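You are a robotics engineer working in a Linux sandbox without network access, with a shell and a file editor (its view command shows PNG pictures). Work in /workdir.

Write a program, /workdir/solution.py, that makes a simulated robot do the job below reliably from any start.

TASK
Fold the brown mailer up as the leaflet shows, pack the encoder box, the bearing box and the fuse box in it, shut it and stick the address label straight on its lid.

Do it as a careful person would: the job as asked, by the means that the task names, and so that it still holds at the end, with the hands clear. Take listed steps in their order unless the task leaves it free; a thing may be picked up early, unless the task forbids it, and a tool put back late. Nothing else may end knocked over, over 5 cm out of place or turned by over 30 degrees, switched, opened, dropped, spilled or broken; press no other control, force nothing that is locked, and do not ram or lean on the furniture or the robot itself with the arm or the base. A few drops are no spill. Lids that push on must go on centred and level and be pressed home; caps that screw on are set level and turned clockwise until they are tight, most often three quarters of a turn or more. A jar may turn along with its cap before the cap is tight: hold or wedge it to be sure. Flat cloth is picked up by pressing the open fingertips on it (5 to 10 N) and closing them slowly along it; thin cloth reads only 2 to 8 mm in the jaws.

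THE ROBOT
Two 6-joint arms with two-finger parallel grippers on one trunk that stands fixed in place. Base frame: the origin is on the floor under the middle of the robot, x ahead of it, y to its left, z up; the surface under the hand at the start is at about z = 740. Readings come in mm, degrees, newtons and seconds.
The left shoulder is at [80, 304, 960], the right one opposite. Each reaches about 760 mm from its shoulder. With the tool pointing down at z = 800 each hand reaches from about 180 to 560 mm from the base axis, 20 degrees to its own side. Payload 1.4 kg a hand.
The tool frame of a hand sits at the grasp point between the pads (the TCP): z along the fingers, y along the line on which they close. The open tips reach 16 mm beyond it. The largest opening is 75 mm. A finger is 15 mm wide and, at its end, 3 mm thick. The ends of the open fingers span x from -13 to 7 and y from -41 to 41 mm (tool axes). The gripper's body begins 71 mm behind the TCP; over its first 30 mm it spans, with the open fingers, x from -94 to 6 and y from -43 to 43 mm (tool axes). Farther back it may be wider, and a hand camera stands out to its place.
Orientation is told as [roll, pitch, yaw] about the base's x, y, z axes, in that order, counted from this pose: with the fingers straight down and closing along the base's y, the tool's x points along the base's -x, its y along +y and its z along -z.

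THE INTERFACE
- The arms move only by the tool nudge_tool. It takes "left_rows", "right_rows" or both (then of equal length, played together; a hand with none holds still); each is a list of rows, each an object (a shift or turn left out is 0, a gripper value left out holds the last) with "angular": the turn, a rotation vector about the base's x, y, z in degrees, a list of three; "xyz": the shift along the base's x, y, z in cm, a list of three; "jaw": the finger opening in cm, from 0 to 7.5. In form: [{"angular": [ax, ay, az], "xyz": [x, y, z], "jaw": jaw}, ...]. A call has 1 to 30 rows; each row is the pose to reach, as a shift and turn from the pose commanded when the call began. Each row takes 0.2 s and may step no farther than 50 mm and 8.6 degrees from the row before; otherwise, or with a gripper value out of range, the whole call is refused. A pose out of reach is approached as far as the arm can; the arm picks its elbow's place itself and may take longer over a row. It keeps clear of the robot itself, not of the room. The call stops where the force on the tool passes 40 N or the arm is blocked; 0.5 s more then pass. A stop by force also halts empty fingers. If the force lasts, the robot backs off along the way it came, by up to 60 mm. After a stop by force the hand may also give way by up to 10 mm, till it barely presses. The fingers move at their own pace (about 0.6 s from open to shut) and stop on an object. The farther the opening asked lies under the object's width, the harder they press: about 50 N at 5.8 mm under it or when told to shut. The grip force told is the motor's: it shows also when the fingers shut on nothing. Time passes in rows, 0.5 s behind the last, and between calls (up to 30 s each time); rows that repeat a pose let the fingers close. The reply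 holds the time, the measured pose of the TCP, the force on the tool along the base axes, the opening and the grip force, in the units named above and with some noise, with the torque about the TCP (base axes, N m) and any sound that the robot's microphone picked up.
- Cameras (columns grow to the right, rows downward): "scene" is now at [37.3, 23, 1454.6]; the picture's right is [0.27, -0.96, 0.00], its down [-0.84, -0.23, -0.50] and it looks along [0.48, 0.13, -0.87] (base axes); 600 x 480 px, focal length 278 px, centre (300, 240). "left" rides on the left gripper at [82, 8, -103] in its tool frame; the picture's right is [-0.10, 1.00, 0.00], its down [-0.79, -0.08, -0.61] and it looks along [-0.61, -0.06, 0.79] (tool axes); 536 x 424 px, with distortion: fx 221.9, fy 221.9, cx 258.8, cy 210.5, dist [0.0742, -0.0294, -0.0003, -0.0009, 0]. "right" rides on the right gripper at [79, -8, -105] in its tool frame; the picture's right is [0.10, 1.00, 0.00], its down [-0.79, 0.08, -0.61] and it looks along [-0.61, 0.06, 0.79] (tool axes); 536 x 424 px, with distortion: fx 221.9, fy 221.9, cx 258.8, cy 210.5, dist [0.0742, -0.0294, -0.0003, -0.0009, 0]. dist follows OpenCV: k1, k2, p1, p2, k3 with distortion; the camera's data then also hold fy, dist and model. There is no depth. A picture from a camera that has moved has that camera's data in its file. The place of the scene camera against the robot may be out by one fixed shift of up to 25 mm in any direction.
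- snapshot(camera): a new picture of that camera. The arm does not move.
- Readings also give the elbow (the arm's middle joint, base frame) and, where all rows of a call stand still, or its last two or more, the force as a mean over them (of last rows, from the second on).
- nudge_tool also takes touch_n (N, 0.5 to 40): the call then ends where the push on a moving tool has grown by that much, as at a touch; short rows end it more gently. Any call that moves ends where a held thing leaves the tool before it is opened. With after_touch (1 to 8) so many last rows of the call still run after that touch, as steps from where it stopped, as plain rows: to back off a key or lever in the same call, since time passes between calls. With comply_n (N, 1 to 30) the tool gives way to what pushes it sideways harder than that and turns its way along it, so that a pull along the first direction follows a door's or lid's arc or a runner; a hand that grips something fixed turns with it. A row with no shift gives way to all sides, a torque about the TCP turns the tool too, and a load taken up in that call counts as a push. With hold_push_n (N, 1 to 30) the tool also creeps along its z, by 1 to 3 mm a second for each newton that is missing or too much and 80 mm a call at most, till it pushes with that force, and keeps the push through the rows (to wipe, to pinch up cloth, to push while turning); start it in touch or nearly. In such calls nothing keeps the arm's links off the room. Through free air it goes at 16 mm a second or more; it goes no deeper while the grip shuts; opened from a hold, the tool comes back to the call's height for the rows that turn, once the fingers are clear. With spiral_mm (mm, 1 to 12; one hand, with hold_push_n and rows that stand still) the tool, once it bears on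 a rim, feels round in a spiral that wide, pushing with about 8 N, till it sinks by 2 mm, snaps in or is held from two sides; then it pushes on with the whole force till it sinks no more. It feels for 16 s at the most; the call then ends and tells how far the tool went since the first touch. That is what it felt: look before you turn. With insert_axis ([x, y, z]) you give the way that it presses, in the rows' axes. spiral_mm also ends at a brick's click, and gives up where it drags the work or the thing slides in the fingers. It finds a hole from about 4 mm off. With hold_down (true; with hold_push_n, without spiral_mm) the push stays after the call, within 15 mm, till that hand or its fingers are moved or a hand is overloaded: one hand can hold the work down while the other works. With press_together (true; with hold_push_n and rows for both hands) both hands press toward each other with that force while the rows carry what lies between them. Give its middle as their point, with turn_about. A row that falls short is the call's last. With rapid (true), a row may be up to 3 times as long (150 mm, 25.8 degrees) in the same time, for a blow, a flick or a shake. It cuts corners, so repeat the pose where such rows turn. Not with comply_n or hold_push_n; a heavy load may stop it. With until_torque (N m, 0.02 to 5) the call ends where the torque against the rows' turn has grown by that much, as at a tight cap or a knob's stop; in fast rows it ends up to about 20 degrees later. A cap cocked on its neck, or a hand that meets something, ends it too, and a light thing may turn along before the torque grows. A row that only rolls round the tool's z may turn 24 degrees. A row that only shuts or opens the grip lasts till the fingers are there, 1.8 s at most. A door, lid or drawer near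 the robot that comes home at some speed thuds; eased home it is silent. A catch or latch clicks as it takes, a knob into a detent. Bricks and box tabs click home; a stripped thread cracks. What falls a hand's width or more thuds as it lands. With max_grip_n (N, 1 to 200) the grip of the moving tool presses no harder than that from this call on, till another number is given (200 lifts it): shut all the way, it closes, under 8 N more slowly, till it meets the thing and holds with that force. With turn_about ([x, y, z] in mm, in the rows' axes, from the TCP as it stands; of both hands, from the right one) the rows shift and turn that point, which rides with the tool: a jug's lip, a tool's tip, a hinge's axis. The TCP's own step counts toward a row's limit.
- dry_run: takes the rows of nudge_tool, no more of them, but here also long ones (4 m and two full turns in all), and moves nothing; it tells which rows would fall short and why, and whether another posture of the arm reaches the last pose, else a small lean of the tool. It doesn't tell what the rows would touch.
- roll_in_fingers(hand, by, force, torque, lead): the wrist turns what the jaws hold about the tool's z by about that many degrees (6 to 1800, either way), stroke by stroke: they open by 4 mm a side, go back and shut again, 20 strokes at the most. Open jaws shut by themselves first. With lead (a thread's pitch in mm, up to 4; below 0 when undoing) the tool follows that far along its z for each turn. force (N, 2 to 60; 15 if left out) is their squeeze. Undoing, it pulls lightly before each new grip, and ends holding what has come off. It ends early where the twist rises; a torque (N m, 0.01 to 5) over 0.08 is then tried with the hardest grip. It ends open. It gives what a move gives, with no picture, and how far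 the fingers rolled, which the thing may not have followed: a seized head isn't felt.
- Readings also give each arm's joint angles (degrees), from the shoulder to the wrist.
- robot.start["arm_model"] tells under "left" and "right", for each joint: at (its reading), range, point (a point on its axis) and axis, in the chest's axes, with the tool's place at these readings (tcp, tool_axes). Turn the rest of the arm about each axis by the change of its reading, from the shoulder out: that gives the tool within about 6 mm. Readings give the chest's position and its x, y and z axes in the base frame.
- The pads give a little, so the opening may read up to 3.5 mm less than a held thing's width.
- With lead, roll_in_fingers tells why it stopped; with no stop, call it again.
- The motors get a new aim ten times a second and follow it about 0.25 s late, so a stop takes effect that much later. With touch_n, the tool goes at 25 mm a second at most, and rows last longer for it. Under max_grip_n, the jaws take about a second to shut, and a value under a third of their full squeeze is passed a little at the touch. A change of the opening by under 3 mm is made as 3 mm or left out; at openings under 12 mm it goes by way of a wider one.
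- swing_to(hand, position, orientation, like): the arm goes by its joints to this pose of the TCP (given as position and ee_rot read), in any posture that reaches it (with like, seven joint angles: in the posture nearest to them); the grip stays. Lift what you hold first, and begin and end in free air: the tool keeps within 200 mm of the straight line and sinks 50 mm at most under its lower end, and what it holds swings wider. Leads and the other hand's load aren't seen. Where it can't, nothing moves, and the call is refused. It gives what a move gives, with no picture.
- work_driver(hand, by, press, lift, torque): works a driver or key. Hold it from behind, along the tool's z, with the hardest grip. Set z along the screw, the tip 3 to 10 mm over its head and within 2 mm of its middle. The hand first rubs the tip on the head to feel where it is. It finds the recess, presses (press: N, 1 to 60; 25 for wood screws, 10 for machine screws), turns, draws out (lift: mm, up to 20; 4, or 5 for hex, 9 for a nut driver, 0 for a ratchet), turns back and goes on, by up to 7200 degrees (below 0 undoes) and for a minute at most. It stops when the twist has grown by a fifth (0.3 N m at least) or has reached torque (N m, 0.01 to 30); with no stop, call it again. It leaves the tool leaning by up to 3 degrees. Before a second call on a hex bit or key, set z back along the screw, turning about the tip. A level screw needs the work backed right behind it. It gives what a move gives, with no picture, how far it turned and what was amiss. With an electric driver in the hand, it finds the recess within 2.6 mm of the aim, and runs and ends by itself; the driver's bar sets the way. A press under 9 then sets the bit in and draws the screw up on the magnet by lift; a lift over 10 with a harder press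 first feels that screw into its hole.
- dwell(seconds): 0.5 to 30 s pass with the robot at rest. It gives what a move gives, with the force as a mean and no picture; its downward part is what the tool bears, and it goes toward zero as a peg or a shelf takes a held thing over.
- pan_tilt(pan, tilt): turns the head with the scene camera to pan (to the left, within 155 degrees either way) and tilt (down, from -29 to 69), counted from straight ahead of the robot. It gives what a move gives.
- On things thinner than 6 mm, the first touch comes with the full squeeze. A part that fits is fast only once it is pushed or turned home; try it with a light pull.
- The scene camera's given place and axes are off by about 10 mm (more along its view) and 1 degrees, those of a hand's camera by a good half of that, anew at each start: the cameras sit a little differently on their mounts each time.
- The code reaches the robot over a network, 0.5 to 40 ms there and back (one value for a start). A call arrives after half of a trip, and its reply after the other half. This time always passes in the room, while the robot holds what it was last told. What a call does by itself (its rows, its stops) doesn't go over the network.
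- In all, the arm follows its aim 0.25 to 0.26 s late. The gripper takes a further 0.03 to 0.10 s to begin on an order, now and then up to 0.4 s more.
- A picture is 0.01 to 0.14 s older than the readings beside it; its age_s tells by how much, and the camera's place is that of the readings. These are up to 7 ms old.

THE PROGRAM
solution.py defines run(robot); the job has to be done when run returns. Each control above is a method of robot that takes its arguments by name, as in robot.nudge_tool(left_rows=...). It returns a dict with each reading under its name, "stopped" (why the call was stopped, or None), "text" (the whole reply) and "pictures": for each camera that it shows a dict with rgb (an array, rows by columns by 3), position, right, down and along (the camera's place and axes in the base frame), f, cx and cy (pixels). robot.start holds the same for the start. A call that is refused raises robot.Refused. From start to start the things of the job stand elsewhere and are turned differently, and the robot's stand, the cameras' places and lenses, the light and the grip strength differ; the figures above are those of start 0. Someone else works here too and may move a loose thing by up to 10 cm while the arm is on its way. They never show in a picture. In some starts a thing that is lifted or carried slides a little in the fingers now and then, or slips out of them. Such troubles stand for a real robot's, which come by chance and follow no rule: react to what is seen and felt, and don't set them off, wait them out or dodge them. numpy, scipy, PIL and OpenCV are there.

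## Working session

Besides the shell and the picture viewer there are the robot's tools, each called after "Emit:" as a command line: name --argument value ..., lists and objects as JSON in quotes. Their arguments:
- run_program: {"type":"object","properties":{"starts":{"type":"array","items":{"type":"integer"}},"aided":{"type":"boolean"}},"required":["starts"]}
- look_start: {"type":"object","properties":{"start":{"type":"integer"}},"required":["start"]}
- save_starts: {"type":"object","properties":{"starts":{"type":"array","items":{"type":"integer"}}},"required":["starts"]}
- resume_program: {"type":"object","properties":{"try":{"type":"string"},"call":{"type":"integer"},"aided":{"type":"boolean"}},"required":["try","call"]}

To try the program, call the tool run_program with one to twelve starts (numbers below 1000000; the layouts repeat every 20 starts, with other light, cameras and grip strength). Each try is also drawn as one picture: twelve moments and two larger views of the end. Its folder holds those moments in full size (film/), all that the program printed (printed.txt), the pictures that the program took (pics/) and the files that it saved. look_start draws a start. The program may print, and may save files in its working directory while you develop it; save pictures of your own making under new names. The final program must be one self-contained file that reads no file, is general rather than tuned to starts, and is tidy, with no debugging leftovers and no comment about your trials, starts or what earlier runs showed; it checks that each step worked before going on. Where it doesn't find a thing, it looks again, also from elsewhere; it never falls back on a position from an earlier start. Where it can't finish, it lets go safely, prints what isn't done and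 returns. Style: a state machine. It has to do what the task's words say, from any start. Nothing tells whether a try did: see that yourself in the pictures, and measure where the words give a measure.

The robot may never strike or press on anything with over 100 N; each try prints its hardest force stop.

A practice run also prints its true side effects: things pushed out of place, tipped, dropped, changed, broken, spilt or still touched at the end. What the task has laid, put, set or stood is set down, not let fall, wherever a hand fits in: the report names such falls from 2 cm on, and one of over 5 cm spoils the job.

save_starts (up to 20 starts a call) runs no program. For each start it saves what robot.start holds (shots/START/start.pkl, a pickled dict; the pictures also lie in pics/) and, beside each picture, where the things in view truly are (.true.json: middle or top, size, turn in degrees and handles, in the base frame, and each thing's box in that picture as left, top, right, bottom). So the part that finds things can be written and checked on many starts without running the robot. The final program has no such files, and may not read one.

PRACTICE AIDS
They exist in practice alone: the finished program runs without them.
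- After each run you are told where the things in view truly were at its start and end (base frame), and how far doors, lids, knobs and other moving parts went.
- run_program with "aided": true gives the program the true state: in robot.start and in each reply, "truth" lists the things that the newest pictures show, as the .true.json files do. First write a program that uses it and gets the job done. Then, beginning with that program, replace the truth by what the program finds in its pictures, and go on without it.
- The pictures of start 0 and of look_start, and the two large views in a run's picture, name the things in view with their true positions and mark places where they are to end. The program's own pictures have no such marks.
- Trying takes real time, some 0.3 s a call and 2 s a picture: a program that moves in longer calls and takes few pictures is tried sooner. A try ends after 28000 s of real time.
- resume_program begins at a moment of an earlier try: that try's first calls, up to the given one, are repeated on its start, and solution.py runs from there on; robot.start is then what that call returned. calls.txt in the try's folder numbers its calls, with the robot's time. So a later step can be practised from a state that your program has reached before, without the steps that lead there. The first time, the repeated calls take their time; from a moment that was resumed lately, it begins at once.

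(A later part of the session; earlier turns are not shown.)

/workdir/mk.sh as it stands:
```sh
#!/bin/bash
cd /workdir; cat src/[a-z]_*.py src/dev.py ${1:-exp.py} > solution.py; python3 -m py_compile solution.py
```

```bash
cd /workdir && echo "DEV.update(stop='fold4')" > exp.py && ./mk.sh && cat src/g_scene.py src/e_fit.py src/c_camera.py
```

```text
# ------------------------------------------------- the table and what is on it

CELL = 5.0
CELLS = np.stack(np.meshgrid(np.arange(0, 1100, CELL), np.arange(-1000, 1000, CELL), [0.0], indexing="ij"), -1)[:, :, 0]
GOODS = {"encoder box": (85, 52, 16), "bearing box": (75, 48, 16), "fuse box": (65, 42, 16)}
LABEL, FEEDER, FEEDER_BEHIND = (55, 72, 0), (120, 118, 75), 47.0
LABEL_LEVEL = TABLE + FEEDER[2]


def top_view(view, image, z):
    return sample(image.astype(np.float32), view.project(CELLS + Z * z), 0)


def cell_of(points):
    return tuple(np.clip(((points[..., i] - CELLS[0, 0, i]) / CELL + 0.5).astype(int), 0, CELLS.shape[i] - 1) for i in (0, 1))


def best_place(layers, step):
    """The place (x, y, yaw) at which the least of the layers' means is highest; a layer is a top view and points on it."""
    best = -np.inf, None
    for yaw in range(-180, 180, step):
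        means = []
        for raster, points in layers:
            cells = np.round(points @ turn(Z * yaw)[:2, :2].T / CELL).astype(int)
            half = np.abs(cells).max()
            kernel = np.zeros((2 * half + 1,) * 2, np.float32)
            kernel[tuple((cells + half).T)] = 1
            means.append(cv2.filter2D(raster, -1, kernel / kernel.sum(), borderType=cv2.BORDER_CONSTANT))
        score = np.min(means, 0)
        if score.max() > best[0]:
            best = score.max(), np.r_[CELLS.reshape(-1, 3)[score.argmax(), :2], yaw]
    return best


def patch(width, depth, centre=(0, 0)):
    return np.mgrid[-width / 2:width / 2:4, -depth / 2:depth / 2:4].reshape(2, -1).T + centre


class Block:
    """An upright cuboid; its pose is at the middle of its underside."""

    def __init__(self, size, place, level=TABLE):
        self.size, self.place, self.level = np.array(size, float), np.array(place, float), level
        self.pose = flat_pose(place[0], place[1], level, place[2])
        self.top = level + size[2]
        self.corners = self.pose((np.array(list(np.ndindex(2, 2, 2))) - [0.5, 0.5, 0]) * size)

    def gap(self, points):
        """How far points lie from it, seen from above."""
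        beyond = np.abs((points - self.pose.p) @ self.pose.R[:, :2]) - self.size[:2] / 2
        return np.linalg.norm(np.maximum(beyond, 0), axis=-1) + np.minimum(beyond.max(-1), 0)

    def outline(self, view):
        return cv2.convexHull(view.project(self.corners).astype(np.float32))[:, 0]

    def edge(self, view, contrast):
        """By how much the contrast drops along its outline, and the share of the outline that is in view."""
        corners = self.outline(view)
        sides = np.roll(corners, -1, 0) - corners
        points = (corners + sides * np.linspace(0.08, 0.92, 14)[:, None, None]).reshape(-1, 2)
        outward, lengths = np.tile(unit(sides[:, ::-1] * [1, -1] + 1e-9), (14, 1)), np.tile(np.linalg.norm(sides, axis=1), 14)
        weights = lengths * (sample(view.open, points, 0) == 1)
        drop = sample(contrast, points - 1.5 * outward, 0) - sample(contrast, points + 1.5 * outward, 0)
        return drop @ weights / (weights.sum() + 0.1 * lengths.sum()), weights.sum() / lengths.sum()

    def fitted(self, view, contrast, reach):
        """Moved to where its outline suits the picture best."""
        best = self
        for step in reach * 0.5 ** np.arange(6):
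            blurred = cv2.GaussianBlur(contrast, (0, 0), 0.3 + step * view.f[0] / np.linalg.norm(view.pose.p - self.pose.p) / 2)
            for _ in range(4):
                tries = [best] + [Block(self.size, best.place + step * way, self.level) for way in np.r_[np.eye(3), -np.eye(3)]]
                best = max(tries, key=lambda block: block.edge(view, blurred)[0])
                if best is tries[0]:
                    break
        return best


def colourfulness(view, name):
    """How strongly each pixel shows a box's colour: yellow, blue or red. Table and card show none of them."""
    r, g, b = np.moveaxis(view.soft * (view.shade / view.light / (0.4 + 0.6 * view.shade))[..., None], -1, 0)
    yellow, red = (g - b) - 1.3 * np.abs(r - g), (r - g) - 0.8 * np.abs(g - b)
    excess = {"encoder box": 1.3 * yellow, "bearing box": 0.75 * (b - r) - 0.12 * (r + b) / 2, "fuse box": red}[name]
    return np.clip(excess * 5 - 0.15, 0, 1)


def find_box(view, name, level=TABLE, near=None):
    """The box that a view shows best, perhaps near a point, or None."""
    size, contrast = GOODS[name], colourfulness(view, name) * view.open
    labels = cv2.connectedComponents(cv2.dilate((contrast > 0.3).astype(np.uint8), np.ones((3, 3))))[1]
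    sticker = patch(0.55 * size[0], 0.55 * size[1]) @ np.eye(3)[:2] + Z * size[2]
    found = []
    for i in 1 + np.nonzero(np.bincount(labels.ravel())[1:] > 60)[0]:
        ground = view.on_level(np.argwhere((labels == i) & (contrast > 0.3))[:, ::-1], level + 0.7 * size[2])
        middle, extent, yaw = cv2.minAreaRect(ground[:, :2].astype(np.float32))
        if 35 < max(extent) < 1.5 * size[0] and (near is None or np.linalg.norm(middle - near[:2]) < 160):
            for guess in (yaw, yaw + 90):
                box = Block(size, (*middle, guess), level).fitted(view, contrast, 6)
                drop, seen = box.edge(view, contrast)
                white = sample(view.shade * (1 - contrast), view.project(box.pose(sticker)), 0)
                found.append((drop * (seen > 0.55) * min(np.percentile(white, 75) / 0.6, 1), box))
    score, box = max(found, key=lambda each: each[0], default=(0, None))
    if box: box.score = score
    return box if score > 0.2 else None


def find_label(view):
    """The label on its feeder, or None."""
    white = np.clip(3 * view.shade - 1.3, 0, 1) * (view.tint < -0.1) * view.open
    dark = (view.tint < -0.45) * (view.shade < 0.65) * view.open
    around = patch(FEEDER[0] - 14, FEEDER[1] - 14, (0, FEEDER_BEHIND))
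    around = around[(np.abs(around) > np.array(LABEL[:2]) / 2 + 5).any(1)]
    score, place = best_place([(top_view(view, white, LABEL_LEVEL), patch(LABEL[0] - 4, LABEL[1] - 4)),
                               (top_view(view, dark, LABEL_LEVEL), around)], 6)
    return Block(LABEL, place, LABEL_LEVEL).fitted(view, np.clip(view.shade, 0.3, 0.9), 4) if score > 0.55 else None


def feeder_under(label):
    return Block(FEEDER, (*label.pose([0, FEEDER_BEHIND, 0])[:2], label.place[2]))


def find_blank(view):
    """The flat blank, or None."""
    card = np.clip(1.5 - 2 * np.abs(view.tint - 1), 0, 1) * (view.shade > 0.5) * view.open
    points = np.argwhere(PANEL_MAP[::8, ::8] >= 0)[:, ::-1] * 4.0 - 300
    score, place = best_place([(top_view(view, card, TABLE + CARD), points)], 6)
    return Mailer(place) if score > 0.5 else None


def signed_distance(mask):
    """For each cell, how far it lies outside the masked ones."""
    far = lambda cells: cv2.distanceTransform(cells.astype(np.uint8), cv2.DIST_L2, 5)
    return (np.where(mask, 0.5 - far(mask), far(~mask) - 0.5) * CELL).clip(-999, 999)


class Table:
    """The table's top and what stands on it, from a view of it all."""

    TALLEST = 300.0

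    def __init__(self, view, blank, label, boxes):
        known = cv2.resize(blank.silhouette(view).astype(np.uint8), view.light.shape[::-1])
        for block in [label, feeder_under(label), *boxes.values()]:
            cv2.fillConvexPoly(known, np.round(block.outline(view)).astype(np.int32), 1)
        known = np.maximum(cv2.dilate(known, np.ones((13, 13))), view.open < 1)
        tint = cv2.GaussianBlur(view.tint, (0, 0), 1)
        bare = top_view(view, (np.abs(tint) < 0.21) & (view.shade > 0.3) & (view.open == 1), TABLE) > 0.5
        labels = cv2.connectedComponents(cv2.morphologyEx(bare.astype(np.uint8), cv2.MORPH_OPEN, np.ones((4, 4))))[1]
        sizes = np.bincount(labels.ravel()) * (np.arange(labels.max() + 1) > 0)
        corners = cv2.boxPoints(cv2.minAreaRect(np.argwhere(sizes[labels] > 0.12 * sizes.max())[:, ::-1].astype(np.float32)))
        top = cv2.fillConvexPoly(np.zeros(bare.shape, np.uint8), np.round(corners).astype(np.int32), 1)
        self.inside = -signed_distance(top > 0)
        strange = (self.inside > 25) & ~bare & (top_view(view, known, TABLE) < 0.5)
        self.clutter = signed_distance(cv2.morphologyEx(strange.astype(np.uint8), cv2.MORPH_OPEN, np.ones((4, 4))) > 0)
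        self.update(label, boxes)

    def update(self, label, boxes):
        """Notes where the label and the loose boxes are."""
        self.label, self.boxes = label, boxes
        self.layers = [(self.clutter, TABLE + self.TALLEST)]
        for blocks in ([label, feeder_under(label)], list(boxes.values())):
            if blocks:
                gaps = [block.gap(CELLS) for block in blocks]
                self.layers.append((np.min(gaps, 0), max(block.top for block in blocks)))

    def support(self, points):
        """How far points lie inside the table's edge."""
        return self.inside[cell_of(points)]

    def clearance(self, points):
        """How far points keep off all that stands on the table, the mailer aside."""
        cells = cell_of(points)
        return np.min([np.maximum(gaps[cells], points[..., 2] - top) for gaps, top in self.layers], 0)


# ------------------------------------------------- fitting it to the pictures

PIXEL_NOISE = 2.0       # of one border point, allowing for the errors that its neighbours share


def doubts(shift=0.0, yaw=0.0, angles=()):
    """The spread of the mailer's place and of the named creases' angles."""
    doubt = np.r_[shift, shift, yaw, np.zeros(len(PANELS))]
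    for name in angles:
        doubt[3 + INDEX[name]] = angles[name]
    return doubt


def slopes(function, x, step=0.05):
    value = function(x)
    return value, np.column_stack([(function(x + step * way) - value) / step for way in np.eye(len(x))])


def robust_step(misses, J, x, spread, scale):
    """The change of x that best removes the misses, outliers aside, and the information it rests on."""
    change = np.zeros(len(x))
    for _ in range(6):
        weight = 1 / (1 + ((misses + J @ change) / scale) ** 2)
        information = J.T @ (J * weight[:, None])
        change = -np.linalg.solve(information + np.diag(spread ** -2.0), J.T @ (misses * weight) + x / spread ** 2)
    return change, information


class Fit:
    """Lays the mailer onto some views, each unknown held near its guess by its spread."""

    def __init__(self, views, guess, doubt):
        self.given, self.guess, self.free = views, guess, np.nonzero(doubt)[0]
        self.spread = np.concatenate([doubt[self.free]] + [view.doubt for view in views])
        self.x, self.votes = np.zeros(len(self.spread)), [view.card() for view in views]
        self.search()
        for reach in (9, 6, 4, 3):
            self.refine(reach)
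        self.mailer, self.views = self.state(self.x)
        self.merit = self.score(self.x)

    def state(self, x):
        change = np.zeros(3 + len(PANELS))
        change[self.free] = x[:len(self.free)]
        nudges = x[len(self.free):].reshape(-1, 6)
        return self.guess.changed(change), [v.at(v.pose.nudged(six)) for v, six in zip(self.given, nudges)]

    def score(self, x):
        """How much card the silhouettes hold, less a charge for straying from the guess."""
        mailer, views = self.state(x)
        held = sum(vote[mailer.silhouette(view)].sum() for vote, view in zip(self.votes, views))
        return held - 5 * ((x / self.spread) ** 2).sum()

    def search(self):
        """Tries the doubtful unknowns one by one for the best score."""
        best = self.score(self.x)
        for share in (0.8, 0.4, 0.2, 0.1):
            for i in np.nonzero(self.spread * share > 0.7)[0]:
                tries = [self.x + np.eye(len(self.x))[i] * self.spread[i] * share * k for k in (-3, -2, -1, 1, 2, 3)]
                scores = [self.score(x) for x in tries]
                if max(scores) > best:
                    best, self.x = max(scores), tries[int(np.argmax(scores))]

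    def refine(self, reach):
        mailer, views = self.state(self.x)
        expected = [Contour(view, mailer) for view in views]
        self.expected = sum(len(c.index) for c in expected) + 1
        self.contours = [c.match(view, reach) for c, view in zip(expected, views)]

        def misses(x):
            mailer, views = self.state(x)
            return np.concatenate([c.misses(v, mailer) * c.weight for c, v in zip(self.contours, views)]) / PIXEL_NOISE

        value, J = slopes(misses, self.x)
        change, self.information = robust_step(value, J, self.x, self.spread, reach / 4 / PIXEL_NOISE)
        self.x = self.x + change
        self.agreeing = int((np.abs(value + J @ change) * PIXEL_NOISE < 1).sum())

    def spread_left(self):
        """How uncertain the mailer's place and angles still are."""
        variance = np.diag(np.linalg.inv(self.information + np.diag(self.spread ** -2.0)))
        left = np.zeros(3 + len(PANELS))
        left[self.free] = np.sqrt(variance[:len(self.free)])
        return left


# --------------------------------------------------------------- calibration

FINGER_CORNERS = np.array([[5.1, -39.6, 16], [5.1, 39.6, 16]])      # the open fingers' points as their camera sees them


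def find_fingertip(view, near):
    """The pixel of a dark finger's point near an expected pixel, or NaN."""
    x0, y0 = np.round(near).astype(int) - [30, 35]
    patch = cv2.resize(view.light[y0:y0 + 75, x0:x0 + 60], None, fx=4, fy=4, interpolation=cv2.INTER_CUBIC)
    dark, bright = np.percentile(patch[-40:], 15), np.percentile(patch[:60], 50)
    labels = cv2.connectedComponents((patch < (dark + bright) / 2).astype(np.uint8))[1]
    roots = labels[-1][labels[-1] > 0]
    if bright > 1.8 * dark and len(roots):
        ys, xs = np.nonzero(labels == np.bincount(roots).argmax())
        top = ys.min()
        if top >= 4 and np.ptp(xs[ys < top + 30]) <= 70:
            return (np.array([xs[ys < top + 8].mean(), top - 0.5]) + 0.5) / 4 - 0.5 + [x0, y0]
    return np.full(2, np.nan)


class Sighting:
    """Where a hand's camera was against the flat blank, and how well the picture tells it."""

    def __init__(self, arm, view, blank):
        self.arm, self.joints, self.view, self.blank = arm, view.joints, view, blank
        fit = Fit([view], blank, doubts())
        self.camera = blank.pose.inv() * fit.views[0].pose
        self.sound = fit.agreeing > max(70, 0.6 * fit.expected)
        spread = np.linalg.inv(fit.information + 1e-4 * np.eye(6)) + np.diag([0.3] * 3 + [0.06] * 3) ** 2
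        self.weight = np.linalg.cholesky(np.linalg.inv(spread)).T
        expected = view.at(arm.mount.nudged(arm.errors[12:])).project(FINGER_CORNERS)
        self.tips = np.array([find_fingertip(view, pixel) for pixel in expected])

    def misses(self, errors, blank):
        tips = self.view.at(self.arm.mount.nudged(errors[12:])).project(FINGER_CORNERS) - self.tips
        pose = self.arm.camera(self.joints, errors).minus(blank.pose * self.camera)
        return np.r_[self.weight @ pose, np.nan_to_num(tips).ravel() / 1.5]


def calibrate(arms, sightings):
    """Sets the arms' errors to agree with the sightings; returns the blank as the last of them shows it."""
    blanks = list(dict.fromkeys(s.blank for s in sightings))
    spread = np.r_[np.tile(ERROR_SPREAD, len(arms)), np.tile([30, 30, 10], len(blanks))]
    cut = len(arms) * len(USUAL_ERRORS)
    errors = lambda x: dict(zip(arms, x[:cut].reshape(len(arms), -1) + USUAL_ERRORS))
    laid = lambda x: {blank: Mailer(blank.place + change) for blank, change in zip(blanks, x[cut:].reshape(-1, 3))}

    def misses(x):
        each, where = errors(x), laid(x)
        return np.concatenate([s.misses(each[s.arm], where[s.blank]) for s in sightings])

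    x = np.zeros(len(spread))
    for scale in (50, 10, 3, 2):
        value, J = slopes(misses, x)
        x = x + robust_step(value, J, x, spread, scale)[0]
    for arm in arms:
        arm.errors = errors(x)[arm]
        arm.goal = arm.pose
    for sighting, miss in zip(sightings, misses(x).reshape(len(sightings), -1)):
        sighting.miss = np.sqrt(np.mean(miss[:6] ** 2))
    return laid(x)[sightings[-1].blank]

# ------------------------------------------------------------------- cameras

CARD_WARMTH = 0.28      # by how much log(red / blue) of the card exceeds the table's


class View:
    """A picture with its lens and the pose of its camera. Colours are told against the table's, once that is given."""

    def __init__(self, picture, white=np.ones(3)):
        self.rgb = np.asarray(picture["rgb"])
        u, _, v = np.linalg.svd(np.column_stack([picture["right"], picture["down"], picture["along"]]))
        self.pose = Pose(picture["position"], u @ v)
        self.f = np.array([picture["f"], picture.get("fy", picture["f"])], float)
        self.c = np.array([picture["cx"], picture["cy"]], float)
        self.dist = np.array(picture.get("dist", np.zeros(5)), float)
        self.open = np.ones(self.rgb.shape[:2], np.float32)
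        self.doubt = np.array([1.2] * 3 + [0.2] * 3)                # of the camera's pose: mm and degrees
        self.balance(white)

    def balance(self, white):
        self.soft = (cv2.GaussianBlur(self.rgb.astype(np.float32), (0, 0), 0.8) + 1) / white.astype(np.float32)
        self.light = self.soft.mean(-1)
        self.tint = np.log(self.soft[..., 0] / self.soft[..., 2]) / CARD_WARMTH       # 0 on the table, 1 on the card
        self.brown = self.soft[..., 0] - self.soft[..., 2]
        self.shade = self.light / np.percentile(self.light[::4, ::4], 85)

    def table_colour(self, centre, reach):
        """The colour of the table, from a patch around a point that shows both it and the card."""
        patch = centre + np.mgrid[-1:1:60j, -1:1:60j, 0:1].reshape(3, -1).T * [*reach, 0]
        pixels = self.project(patch)
        pixels = pixels[self.sees(patch, pixels) & (sample(self.open, pixels, 0) == 1)]
        colours = sample(cv2.GaussianBlur(self.rgb.astype(np.float32), (0, 0), 1.2) + 1, pixels)
        colours = colours[colours.sum(1) > 0.6 * np.percentile(colours.sum(1), 80)]
        warmth, levels = np.log(colours[:, 0] / colours[:, 2]), np.arange(-0.3, 0.8, 0.01)
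        share = lambda level, width: (np.abs(warmth - level[:, None]) < width).mean(1)
        level = levels[(share(levels, 0.025) * share(levels + CARD_WARMTH, 0.06)).argmax()]
        colour = np.median(colours[np.abs(warmth - level) < 0.05], 0)
        return colour / colour.mean()

    def hide(self, cloud, margin):
        """Marks the part of the picture that a convex thing covers."""
        ahead = (cloud - self.pose.p) @ self.pose.R[:, 2] > 5
        if ahead.sum() >= 3:
            hull = cv2.convexHull(np.clip(self.project(cloud[ahead]), -3000, 3000).astype(np.int32))
            cv2.fillConvexPoly(self.open, hull, 0)
            cv2.polylines(self.open, [hull], True, 0, 2 * margin)

    def card(self):
        """At half size: 1 where the picture shows card, -1 where it shows something else, 0 where it cannot tell."""
        vote = np.clip(3 * self.tint - 1.5, -1, 1) * np.clip(self.shade * 6 - 0.8, 0, 1) * self.open
        vote[self.tint > 3.2] = 0
        return vote[::2, ::2]

    def at(self, pose):
        other = copy.copy(self)
        other.pose = pose
        return other

    def project(self, points):
        local = (np.asarray(points, float) - self.pose.p) @ self.pose.R
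        depth = np.maximum(local[..., 2], 1.0)
        x, y = local[..., 0] / depth, local[..., 1] / depth
        r2 = np.minimum(x * x + y * y, 2.6)
        k1, k2, p1, p2, k3 = self.dist
        gain = 1 + r2 * (k1 + r2 * (k2 + r2 * k3))
        return np.stack([x * gain + 2 * p1 * x * y + p2 * (r2 + 2 * x * x),
                         y * gain + p1 * (r2 + 2 * y * y) + 2 * p2 * x * y], -1) * self.f + self.c

    def rays(self, pixels):
        pixels = np.asarray(pixels, float)
        lens = np.array([[self.f[0], 0, self.c[0]], [0, self.f[1], self.c[1]], [0, 0, 1]])
        flat = cv2.undistortPointsIter(pixels.reshape(-1, 1, 2), lens, self.dist, None, None, (3, 30, 1e-6))
        flat = flat.reshape(pixels.shape)
        return np.concatenate([flat, np.ones_like(flat[..., :1])], -1) @ self.pose.R.T

    def on_level(self, pixels, z):
        rays = self.rays(pixels)
        return self.pose.p + rays * (z - self.pose.p[2]) / rays[..., 2:]

    def inside(self, pixels, border=3):
        height, width = self.light.shape
        return ((pixels >= border) & (pixels < [width - border, height - border])).all(-1)

    def sees(self, points, pixels):
        local = (points - self.pose.p) @ self.pose.R
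        return self.inside(pixels) & (local[..., 2] > 0.55 * np.linalg.norm(local, axis=-1))


def sample(image, pixels, outside=np.nan):
    pixels = np.asarray(pixels, np.float32)
    grid = pixels if pixels.ndim == 3 else pixels[None]
    values = cv2.remap(image, grid[..., 0], grid[..., 1], cv2.INTER_LINEAR, borderValue=(outside,) * 4)
    return values if pixels.ndim == 3 else values[0]
```

Emit:
run_program --starts '[0,4,7]' --aided true

```text
start 0: the program ran to its end; ended at 324 s after 185 calls; force stops 0; side effects: none; picture: runs/148_start0/film.png
truly, at the start (base frame, mm): brown mailer middle [333.0, 198.0, 741.0], turned -127.0 degrees; encoder box middle [566.0, 359.0, 748.0], turned -72.0 degrees; brown mailer inside top [337.0, 195.0, 743.0], turned -127.0 degrees; bearing box middle [263.0, 408.0, 748.0], turned 150.0 degrees; fuse box middle [409.0, 492.0, 748.0], turned -36.0 degrees; address label middle [480.0, -233.0, 815.0], turned -52.0 degrees; brown mailer left front ear middle [332.0, 331.0, 741.0], turned to -0.0 degrees (shut 90.0, open 0.0); brown mailer right inner wall middle [211.0, 35.0, 741.0], turned to -0.0 degrees (shut 90.0, open 0.0); brown mailer front wall middle [267.0, 247.0, 741.0], turned to -0.0 degrees (shut 90.0, open 0.0); brown mailer right wall top middle [234.0, 66.0, 741.0], turned to -0.0 degrees (shut 90.0, open 0.0); brown mailer left outer wall middle [409.0, 298.0, 741.0], turned to -0.0 degrees (shut 90.0, open 0.0); brown mailer right back ear middle [335.0, 65.0, 741.0], turned to 0.0 degrees (shut 90.0, open 0.0); brown mailer right outer wall middle [258.0, 98.0, 741.0], turned to -0.0 degrees (shut 90.0, open 0.0); brown mailer left wall top middle [432.0, 330.0, 741.0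], turned to -0.0 degrees (shut 90.0, open 0.0); brown mailer left inner wall middle [456.0, 361.0, 741.0], turned to -0.0 degrees (shut 90.0, open 0.0); brown mailer right lid wing middle [402.0, 17.0, 741.0], turned to 0.0 degrees (shut 90.0, open 0.0)
truly, at the end (base frame, mm): brown mailer middle [351.0, 61.0, 741.0], turned -5.0 degrees; encoder box middle [323.0, 614.0, 748.0], turned 50.0 degrees; brown mailer inside top [351.0, 65.0, 743.0], turned -5.0 degrees; bearing box middle [292.0, 492.0, 748.0], turned -140.0 degrees; fuse box middle [409.0, 492.0, 748.0], turned -36.0 degrees; address label middle [480.0, -233.0, 815.0], turned -52.0 degrees; brown mailer tuck flap middle [362.0, 190.0, 918.0], turned to 14.2 degrees (shut 90.0, open 0.0); brown mailer left lid wing middle [256.0, 170.0, 845.0], turned to 0.1 degrees (shut 90.0, open 0.0); brown mailer lid middle [359.0, 162.0, 846.0], turned to 1.1 degrees (shut 90.0, open 0.0); brown mailer left front ear middle [240.0, 4.0, 770.0], turned to 0.2 degrees (shut 90.0, open 0.0); brown mailer front wall middle [345.0, -6.0, 771.0], turned to 54.7 degrees (shut 90.0, open 0.0); brown mailer left back ear middle [251.0, 133.0, 772.0], turned to 0.2 degrees (shut 90.0, open 0.0); brown mailer right lid wing middle [462.0, 153.0, 845.0], turned to 0.3 degrees (shut 90.0, open 0.0); brown mailer back wall middle [356.0, 125.0, 774.0], turned to 61.9 degrees (shut 90.0, open 0.0); brown mailer left outer wall middle [226.0, 72.0, 742.0], turned to 0.2 degrees (shut 90.0, open 0.0); brown mailer right front ear middle [450.0, -14.0, 770.0], turned to 0.0 degrees (shut 90.0, open 0.0)
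truly, parts that move: brown mailer left front ear turns from 90 (shut) to 0 (open) degrees: -0 at the start, -0 to 0.2 on the way, 0.2 at the end; brown mailer right inner wall turns from 90 (shut) to 0 (open) degrees: -0 at the start, -0 to 0.3 on the way, 0.2 at the end; brown mailer front wall turns from 90 (shut) to 0 (open) degrees: -0 at the start, -0 to 110.4 on the way, 54.7 at the end; brown mailer right wall top turns from 90 (shut) to 0 (open) degrees: -0 at the start, -0.2 to -0 on the way, -0.2 at the end; brown mailer left outer wall turns from 90 (shut) to 0 (open) degrees: -0 at the start, -0 to 0.2 on the way, 0.2 at the end; brown mailer right back ear turns from 90 (shut) to 0 (open) degrees: 0 at the start, -0.1 to 0.3 on the way, 0.3 at the end; brown mailer right outer wall turns from 90 (shut) to 0 (open) degrees: -0 at the start, -0 to 0.1 on the way, 0.1 at the end; brown mailer left wall top turns from 90 (shut) to 0 (open) degrees: -0 at the start, -0.2 to 0.2 on the way, -0.2 at the end
END fold 4 0 t=324 M[351.  61.  -5.] F=55 B=62 Lid=1 T=14

start 4: the program ran to its end; ended at 326 s after 185 calls; force stops 0; side effects: none; picture: runs/148_start4/film.png
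truly, at the start (base frame, mm): brown mailer middle [381.0, 39.0, 741.0], turned -94.0 degrees; encoder box middle [578.0, 373.0, 748.0], turned 28.0 degrees; brown mailer inside top [385.0, 39.0, 743.0], turned -94.0 degrees; bearing box middle [576.0, 457.0, 748.0], turned 180.0 degrees; fuse box middle [517.0, 258.0, 748.0], turned -120.0 degrees; address label middle [377.0, -287.0, 815.0], turned -67.0 degrees; label feeder middle [420.0, -268.0, 777.0], turned -67.0 degrees; brown mailer right inner wall middle [368.0, -165.0, 741.0], turned to -0.0 degrees (shut 90.0, open 0.0); brown mailer right wall top middle [371.0, -126.0, 741.0], turned to -0.0 degrees (shut 90.0, open 0.0); brown mailer right outer wall middle [373.0, -86.0, 741.0], turned to -0.0 degrees (shut 90.0, open 0.0); brown mailer right front ear middle [293.0, -61.0, 741.0], turned to -0.0 degrees (shut 90.0, open 0.0); brown mailer right back ear middle [456.0, -71.0, 741.0], turned to 0.0 degrees (shut 90.0, open 0.0); brown mailer left inner wall middle [394.0, 242.0, 741.0], turned to -0.0 degrees (shut 90.0, open 0.0); brown mailer right lid wing middle [537.0, -74.0, 741.0], turned to 0.0 degrees (shut 90.0, open 0.0)
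truly, at the end (base frame, mm): brown mailer middle [390.0, 76.0, 741.0], turned -3.0 degrees; encoder box middle [297.0, 539.0, 748.0], turned 46.0 degrees; brown mailer inside top [390.0, 79.0, 743.0], turned -3.0 degrees; fuse box middle [360.0, 619.0, 748.0], turned -133.0 degrees; address label middle [377.0, -287.0, 815.0], turned -67.0 degrees; brown mailer tuck flap middle [397.0, 205.0, 917.0], turned to 15.0 degrees (shut 90.0, open 0.0); brown mailer left lid wing middle [292.0, 182.0, 844.0], turned to 0.2 degrees (shut 90.0, open 0.0); brown mailer lid middle [396.0, 177.0, 846.0], turned to 1.1 degrees (shut 90.0, open 0.0); brown mailer left front ear middle [281.0, 14.0, 770.0], turned to 0.2 degrees (shut 90.0, open 0.0); brown mailer front wall middle [386.0, 8.0, 771.0], turned to 54.0 degrees (shut 90.0, open 0.0); brown mailer left back ear middle [288.0, 144.0, 772.0], turned to 0.1 degrees (shut 90.0, open 0.0); brown mailer right lid wing middle [499.0, 171.0, 844.0], turned to 0.4 degrees (shut 90.0, open 0.0); brown mailer back wall middle [394.0, 139.0, 774.0], turned to 61.5 degrees (shut 90.0, open 0.0); brown mailer left outer wall middle [265.0, 82.0, 742.0], turned to 0.4 degrees (shut 90.0, open 0.0); brown mailer right front ear middle [492.0, 3.0, 770.0], turned to 0.2 degrees (shut 90.0, open 0.0); brown mailer left wall top middle [225.0, 85.0, 742.0], turned to -0.1 degrees (shut 90.0, open 0.0)
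truly, parts that move: brown mailer right inner wall turns from 90 (shut) to 0 (open) degrees: -0 at the start, -0.1 to -0 on the way, -0.1 at the end; brown mailer right wall top turns from 90 (shut) to 0 (open) degrees: -0 at the start, -0 to 0.4 on the way, 0 at the end; brown mailer right outer wall turns from 90 (shut) to 0 (open) degrees: -0 at the start, -0 to 0.3 on the way, 0.2 at the end; brown mailer right front ear turns from 90 (shut) to 0 (open) degrees: -0 at the start, -0.1 to 0.2 on the way, 0.2 at the end; brown mailer right back ear turns from 90 (shut) to 0 (open) degrees: 0 at the start, 0 to 0.4 on the way, 0.3 at the end; brown mailer left inner wall turns from 90 (shut) to 0 (open) degrees: -0 at the start, -0 to -0 on the way, -0 at the end; brown mailer right lid wing turns from 90 (shut) to 0 (open) degrees: 0 at the start, 0 to 0.5 on the way, 0.4 at the end; brown mailer left wall top turns from 90 (shut) to 0 (open) degrees: -0 at the start, -0.1 to -0 on the way, -0.1 at the end
END fold 4 0 t=326 M[390.  76.  -3.] F=54 B=62 Lid=1 T=15

start 7: the program ran to its end; ended at 301 s after 175 calls; force stops 0; side effects: none; picture: runs/148_start7/film.png
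truly, at the start (base frame, mm): brown mailer middle [384.0, -92.0, 741.0], turned -105.0 degrees; encoder box middle [537.0, 432.0, 748.0], turned 60.0 degrees; brown mailer inside top [388.0, -93.0, 743.0], turned -105.0 degrees; bearing box middle [373.0, 190.0, 748.0], turned -135.0 degrees; fuse box middle [573.0, 194.0, 748.0], turned -161.0 degrees; address label middle [585.0, -320.0, 815.0], turned -125.0 degrees; brown mailer right front ear middle [278.0, -173.0, 741.0], turned to -0.0 degrees (shut 90.0, open 0.0); brown mailer front wall middle [304.0, -71.0, 741.0], turned to -0.0 degrees (shut 90.0, open 0.0); brown mailer right outer wall middle [352.0, -213.0, 741.0], turned to -0.0 degrees (shut 90.0, open 0.0); brown mailer right wall top middle [341.0, -252.0, 741.0], turned to -0.0 degrees (shut 90.0, open 0.0); brown mailer right back ear middle [435.0, -215.0, 741.0], turned to 0.0 degrees (shut 90.0, open 0.0); brown mailer back wall middle [464.0, -114.0, 741.0], turned to -0.0 degrees (shut 90.0, open 0.0); brown mailer left front ear middle [333.0, 30.0, 741.0], turned to -0.0 degrees (shut 90.0, open 0.0); brown mailer right inner wall middle [331.0, -289.0, 741.0], turned to -0.0 degrees (shut 90.0, open 0.0); brown mailer left outer wall middle [416.0, 28.0, 741.0], turned to -0.0 degrees (shut 90.0, open 0.0); brown mailer left back ear middle [490.0, -12.0, 741.0], turned to 0.0 degrees (shut 90.0, open 0.0)
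truly, at the end (base frame, mm): brown mailer middle [379.0, 65.0, 741.0], turned -5.0 degrees; brown mailer inside top [379.0, 69.0, 743.0], turned -5.0 degrees; bearing box middle [395.0, 567.0, 748.0], turned -141.0 degrees; fuse box middle [335.0, 492.0, 748.0], turned -145.0 degrees; brown mailer tuck flap middle [390.0, 193.0, 918.0], turned to 15.4 degrees (shut 90.0, open 0.0); brown mailer left lid wing middle [285.0, 174.0, 845.0], turned to 0.3 degrees (shut 90.0, open 0.0); brown mailer lid middle [388.0, 166.0, 846.0], turned to 1.1 degrees (shut 90.0, open 0.0); brown mailer left front ear middle [269.0, 7.0, 770.0], turned to 0.3 degrees (shut 90.0, open 0.0); brown mailer front wall middle [373.0, -3.0, 771.0], turned to 53.7 degrees (shut 90.0, open 0.0); brown mailer left back ear middle [280.0, 137.0, 772.0], turned to 0.2 degrees (shut 90.0, open 0.0); brown mailer right lid wing middle [491.0, 157.0, 844.0], turned to 0.3 degrees (shut 90.0, open 0.0); brown mailer back wall middle [385.0, 129.0, 774.0], turned to 61.7 degrees (shut 90.0, open 0.0); brown mailer left outer wall middle [255.0, 76.0, 742.0], turned to 0.3 degrees (shut 90.0, open 0.0); brown mailer right front ear middle [478.0, -11.0, 770.0], turned to 0.0 degrees (shut 90.0, open 0.0); brown mailer left wall top middle [215.0, 79.0, 742.0], turned to -0.1 degrees (shut 90.0, open 0.0); brown mailer right back ear middle [489.0, 119.0, 772.0], turned to 0.2 degrees (shut 90.0, open 0.0)
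truly, parts that move: brown mailer right front ear turns from 90 (shut) to 0 (open) degrees: -0 at the start, -0.1 to 0.3 on the way, 0 at the end; brown mailer front wall turns from 90 (shut) to 0 (open) degrees: -0 at the start, -0 to 109 on the way, 53.7 at the end; brown mailer right outer wall turns from 90 (shut) to 0 (open) degrees: -0 at the start, -0.1 to 0.3 on the way, 0.2 at the end; brown mailer right wall top turns from 90 (shut) to 0 (open) degrees: -0 at the start, -0 to 0.6 on the way, -0 at the end; brown mailer right back ear turns from 90 (shut) to 0 (open) degrees: 0 at the start, 0 to 0.2 on the way, 0.2 at the end; brown mailer back wall turns from 90 (shut) to 0 (open) degrees: -0 at the start, -0 to 129.9 on the way, 61.7 at the end; brown mailer left front ear turns from 90 (shut) to 0 (open) degrees: -0 at the start, -0 to 0.3 on the way, 0.3 at the end; brown mailer right inner wall turns from 90 (shut) to 0 (open) degrees: -0 at the start, -0.1 to -0 on the way, -0.1 at the end
END fold 4 0 t=301 M[379.  65.  -5.] F=54 B=62 Lid=1 T=15
```

```bash
cd /workdir && grep -v '^ \[[0-9]*\] [a-z_]*[:<]' runs/148_start0/log.txt | cut -c1-220; grep '==\|SEE\|cal miss\|TROU\|STOP\|ROUTE' runs/148_start7/log.txt | cut -c1-200
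```

```text
== survey  call 0 t=0 real=0 M[ 333.  198. -127.] 
== calibrate  call 3 t=5 real=6 M[ 333.  198. -127.] 
 [4] SEE 1v 341/411 d[4.3 2.9 0.3] 
 [35] SEE 1v 342/411 d[4.5 2.9 0.3] 
   cal miss [0.5 0.8 0.5 0.4 0.4 0.6 0.8 0.5 0.5 0.3 0.2 0.5 0.3 1.1] blank [ 335.6  200.5 -126.8] [ 333.  198. -127.]
    [ -0.   -0.1   0.3  -3.7   0.5   1.  -11.5   0.6  -0.1   0.1  -0.9   0.   -6.7   2.5  -9.6  -0.    0.1   0.4]
    [-0.6  0.3  0.2  1.9 -2.4 -1.7 11.6 -0.6 -1.  -0.2 -0.9 -0.   2.6  4.1 -1.1 -0.5 -1.2  0.4]
== clear  call 36 t=58 real=81 M[ 333.  198. -127.] 
   box 38_left bearing box (array([266.4, 410. , 150.1]), np.float32(0.61)) ([263.0, 408.0, 748.0], 150.0, 0)
   box 48_left encoder box (array([561.8, 362.9, 110. ]), np.float32(0.48)) ([566.0, 359.0, 748.0], -72.0, 0)
== centre  call 56 t=97 real=125 M[ 333.  198. -127.] 
   WAY cost 711 best goal 40@[350.  45.   0.] ('Drag', 'left', array([0., 0., 0.])) [350.  45.   0.]
 [66] SEE 3v 785/862 d[2.8 2.1 0.3] 
   WAY cost 573 best goal 40@[350.  45.   0.] ('Drag', 'left', array([0., 0., 0.])) [350.  45.   0.]
 [76] SEE 3v 658/880 d[2.9 2.9 0.4] 
   WAY cost 408 best goal 40@[350.  45.   0.] ('Drag', 'left', array([0., 0., 0.])) [350.  60.   0.]
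 [86] SEE 3v 734/918 d[2.9 3.1 0.3] 
 [89] SEE 1v 342/413 d[2.5 3.  0.3] 
 [120] SEE 1v 342/413 d[2.3 3.  0.2] 
   cal miss [0.5 0.7 0.7 0.4 0.6 0.6 0.9 0.7 0.5 0.6 0.7 0.6 0.4 1.4 0.9 1.  0.8 1.  0.8 0.6 0.4 0.8 0.4 0.7 0.5 0.3 0.8 0.7] blank [351.3  64.5  -4.8] [350.  62.  -5.]
    [ -0.   -0.2   0.4  -3.9   0.5   1.1 -11.9   0.4   0.7  -0.   -0.8   0.   -6.9   2.7  -9.4   0.    0.2   0.5]
    [-0.5  0.   0.2  2.1 -2.5 -1.6 12.5 -0.3 -2.8 -0.2 -1.  -0.   3.1  4.5 -1.8 -0.4 -1.2  0.5]
== fold0 crack the tuck flap call 120 t=214 real=288 M[350.  62.  -5.] 
 [123] SEE 2v 440/532 d[1.5 2.7 0.3] 
 [136] SEE 3v 715/877 d[2.2 2.2 0.2] T=20/19
== fold1 crack the front wall call 136 t=239 real=322 M[350.  59.  -5.] T=19
 [140] SEE 2v 120/204 d[1.2 2.5 0.1] 
 [153] SEE 3v 727/901 d[2.4 1.9 0.2] F=17/17
== fold2 raise the back wall call 153 t=267 real=357 M[350.  60.  -5.] F=17 T=19
 [156] SEE 2v 347/432 d[2.1 2.6 0.1] 
 [169] SEE 3v 688/1019 d[2.2 2.3 0.4] B=63/62 Lid=-1/1
== fold3 raise the front wall call 169 t=296 real=398 M[351.  61.  -5.] F=17 B=62 Lid=1 T=14
 [172] SEE 2v 180/255 d[0.8 2.5 0.1] 
 [185] SEE 3v 645/1020 d[2.4 2.4 0.4] F=55/55
== fold4 turn the left ears in call 185 t=324 real=434 M[351.  61.  -5.] F=55 B=62 Lid=1 T=14
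END fold 4 0 t=324 M[351.  61.  -5.] F=55 B=62 Lid=1 T=14
== survey  call 0 t=0 real=0 M[ 384.  -92. -105.] 
== calibrate  call 3 t=4 real=5 M[ 384.  -92. -105.] 
 [4] SEE 1v 378/406 d[-5.6 -4.9 -0.3] 
 [35] SEE 1v 381/406 d[-5.5 -4.9 -0.3] 
   cal miss [0.8 0.5 0.6 0.5 0.7 0.7 0.4 1.7 0.5 0.5 0.4 0.2 0.8 1.1] blank [ 384.8  -93.9 -105.1] [ 384.  -92. -105.]
== clear  call 36 t=56 real=76 M[ 384.  -92. -105.] 
== centre  call 56 t=91 real=115 M[ 384.  -92. -105.] 
 [66] SEE 3v 738/872 d[ 0.6 -1.7 -0.1] 
 [76] SEE 3v 651/911 d[ 2.8 -2.5 -0. ] 
 [79] SEE 1v 295/413 d[ 2.2 -2.3  0. ] 
 [110] SEE 1v 296/413 d[ 1.9 -2.2  0.1] 
   cal miss [0.9 0.4 0.8 0.9 0.7 0.8 0.4 1.9 0.5 0.9 0.3 0.3 0.9 1.3 1.3 0.7 0.5 1.4 0.2 0.7 0.6 1.  0.4 1.  0.6 0.6 0.5 4.1] blank [379.6  64.7  -5.1] [378.  66.  -5.]
== fold0 crack the tuck flap call 110 t=190 real=248 M[378.  66.  -5.] 
 [113] SEE 2v 408/539 d[ 1.4 -1.4 -0.1] 
 [126] SEE 3v 674/916 d[ 2.2 -1.5 -0. ] T=19/19
== fold1 crack the front wall call 126 t=216 real=284 M[378.  64.  -5.] T=19
 [130] SEE 2v 112/215 d[ 1.1 -1.3 -0.3] 
 [143] SEE 3v 677/920 d[ 2.1 -1.2  0. ] F=17/18
== fold2 raise the back wall call 143 t=244 real=320 M[378.  64.  -5.] F=18 T=19
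 [146] SEE 2v 297/423 d[ 2.3 -1.3 -0. ] 
 [159] SEE 3v 615/1026 d[ 1.5 -1.7  0.1] B=62/62 Lid=-1/1
== fold3 raise the front wall call 159 t=273 real=364 M[379.  65.  -5.] F=18 B=62 Lid=1 T=15
 [162] SEE 2v 158/265 d[ 0.6 -1.4 -0.1] 
 [175] SEE 3v 577/1024 d[ 1.7 -1.5  0. ] F=54/54
== fold4 turn the left ears in call 175 t=301 real=398 M[379.  65.  -5.] F=54 B=62 Lid=1 T=15
```

```bash
cd /workdir && echo "DEV.update(abort=True)" > exp.py && ./mk.sh && cat t16.py && cat fake.py && grep -v '^ \[' v/fake1.txt | cut -c1-200 | tail -30
```

```text
import sys; L=sys.argv[1:]; sys.argv=sys.argv[:1]
exec(open('fake.py').read().split('for s in map')[0])
for s in map(int,L):
    p,t=undump(glob.glob(f'runs/*_start{s}/survey.pkl')[0]); v=View(p); t={**tru(s),**t}
    v.balance(v.table_colour([440,0,740],(130,450))); o=t['brown mailer']; TB=Mailer([*o['centre'][:2],o['yaw']])
    v.doubt=np.array([15.]*3+[1.]*3); v=Fit([v],TB,doubts()).views[0]
    r=Counting(Fake(s)); job=Job(r); rig=job.rig; rig.table=Table(v,TB,find_label(v),{n:find_box(v,n) for n in GOODS}); rig.table.update(rig.table.label,{})
    P=PLACES.reshape(*PLACES_SHAPE,3)[4:14,12:25:2,18]; m=TB
    print(P[:,0,0],P[0,:,1])
    out=[]
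    for w in FOLDS[:4]:
        c=work_cost(rig,w.act,m,P.reshape(-1,3)); m=w.after(m); out.append(np.minimum(c,9999).reshape(P.shape[:2]).astype(int))
    out.append(shape_cost(rig.table,TB,P.reshape(-1,3)).reshape(P.shape[:2]).astype(int))
    for i in range(len(P)): print(int(P[i,0,0]),' | '.join(' '.join(f'{x:4d}' for x in o[i]) for o in out))
import solution as S, sys, pickle, io
from vt import *
class Fake:
    class Refused(Exception): pass
    def __init__(s,start):
        s.start=dict(pickle.load(open(f'shots/{start}/start.pkl','rb'))); s.o={k:v for k,v in s.start.items() if k not in('pictures','truth')}; s.o['text']=''; s.o['stopped']=None
        s.P={a:Pose(s.o[a+'_position'],from_rpy(s.o[a+'_ee_rot'])) for a in SIDES}
    def nudge_tool(s,**k):
        for a in SIDES:
            if a+'_rows' in k:
                rows=k[a+'_rows']; r=rows[-1]; s.P[a]=s.P[a].nudged(np.r_[np.array(r['xyz'])*10,r['angular']]); n=len(rows)
                s.o[a+'_position']=s.P[a].p; s.o[a+'_ee_rot']=Rotation.from_matrix(s.P[a].R@FINGERS_DOWN.T).as_euler('xyz',degrees=True)
                for r in rows:
                    if 'jaw' in r: s.o[a+'_grip_width']=r['jaw']*10
        s.o['clock']+=.2*n+.5; return dict(s.o)
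    def dwell(s,seconds): s.o['clock']+=seconds; return dict(s.o)
S.PLAY[:]=1e-3; S.BACKLASH[:]=0; S.PLAY_PER_LOAD[:]=0; S.DROOP[:]=0; S.STIFFNESS[:]*=1
S.Rig.expect=lambda *a:None
def obs(job,guesses,arms,spreads=(),shift=3): job.rig.mailer=guesses[0]
S.Job.observe=obs; S.Job.sight_blank=lambda j:None; S.Job.lies_inside=lambda *a:True; S.Rig.look=lambda r,a:None
S.find_box=lambda v,n,level=0,near=None:S.JOB[0].rig.table.boxes[n]; S.Job.find_label=lambda j:j.rig.table.label; S.find_label=lambda v:S.JOB[0].rig.table.label
S.checkpoint=lambda *a:None; S.DEV.update(stop=None,abort=True)
for s in map(int,sys.argv[1:]):
    p,t=undump(glob.glob(f'runs/*_start{s}/survey.pkl')[0]); v=View(p); t={**tru(s),**t}
    v.balance(v.table_colour([440,0,740],(130,450))); o=t['brown mailer']; TB=Mailer([*o['centre'][:2],o['yaw']])
    v.doubt=np.array([15.]*3+[1.]*3); v=Fit([v],TB,doubts()).views[0]
    S.LOG[0]=open(f'v/fake{s}.txt','w'); r=Counting(Fake(s)); r.T={}; job=Job(r); S.JOB[:]=[job]; rig=job.rig; t0=time.time(); S.T0[0]=t0
    rig.play({a:line(a.goal,parked(a),jaw=75) for a in rig.arms.values()})
    for solid in rig.left.solids()+rig.right.solids(): v.hide(solid,10)
    rig.mailer=TB; rig.head=v.pose; rig.table=Table(v,TB,find_label(v),{n:find_box(v,n) for n in GOODS}); job.state='clear'
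    try: job.run()
    except SystemExit: pass
    L=open(f'v/fake{s}.txt').read()
    print(s,job.state,job.fold_number,f't={r.clock:.0f} cpu={time.time()-t0:.0f} calls={r.n}','ways',L.count('WAY'),'LOW',L.count('LOW'),'ROUTE',L.count('ROUTE'),flush=True)
== clear  call 1 t=2 real=1 None
== centre  call 28 t=52 real=2 None
   WAY cost 832 best goal 167@[335. -15.   0.] ('Drag', 'left', array([0., 0., 0.])) [335. -15.   0.]
   WAY cost 645 best goal 167@[335. -15.   0.] ('Drag', 'left', array([0., 0., 0.])) [335. -15.   0.]
   WAY cost 167 best goal 167@[335. -15.   0.] None None
== fold0 crack the tuck flap call 42 t=87 real=6 None
   WAY cost 167 best goal 167@[335. -15.   0.] None None
== fold1 crack the front wall call 54 t=113 real=8 None
   WAY cost 167 best goal 167@[335. -15.   0.] None None
!! TROUBLE fold1 there is no place to crack the front wall
```

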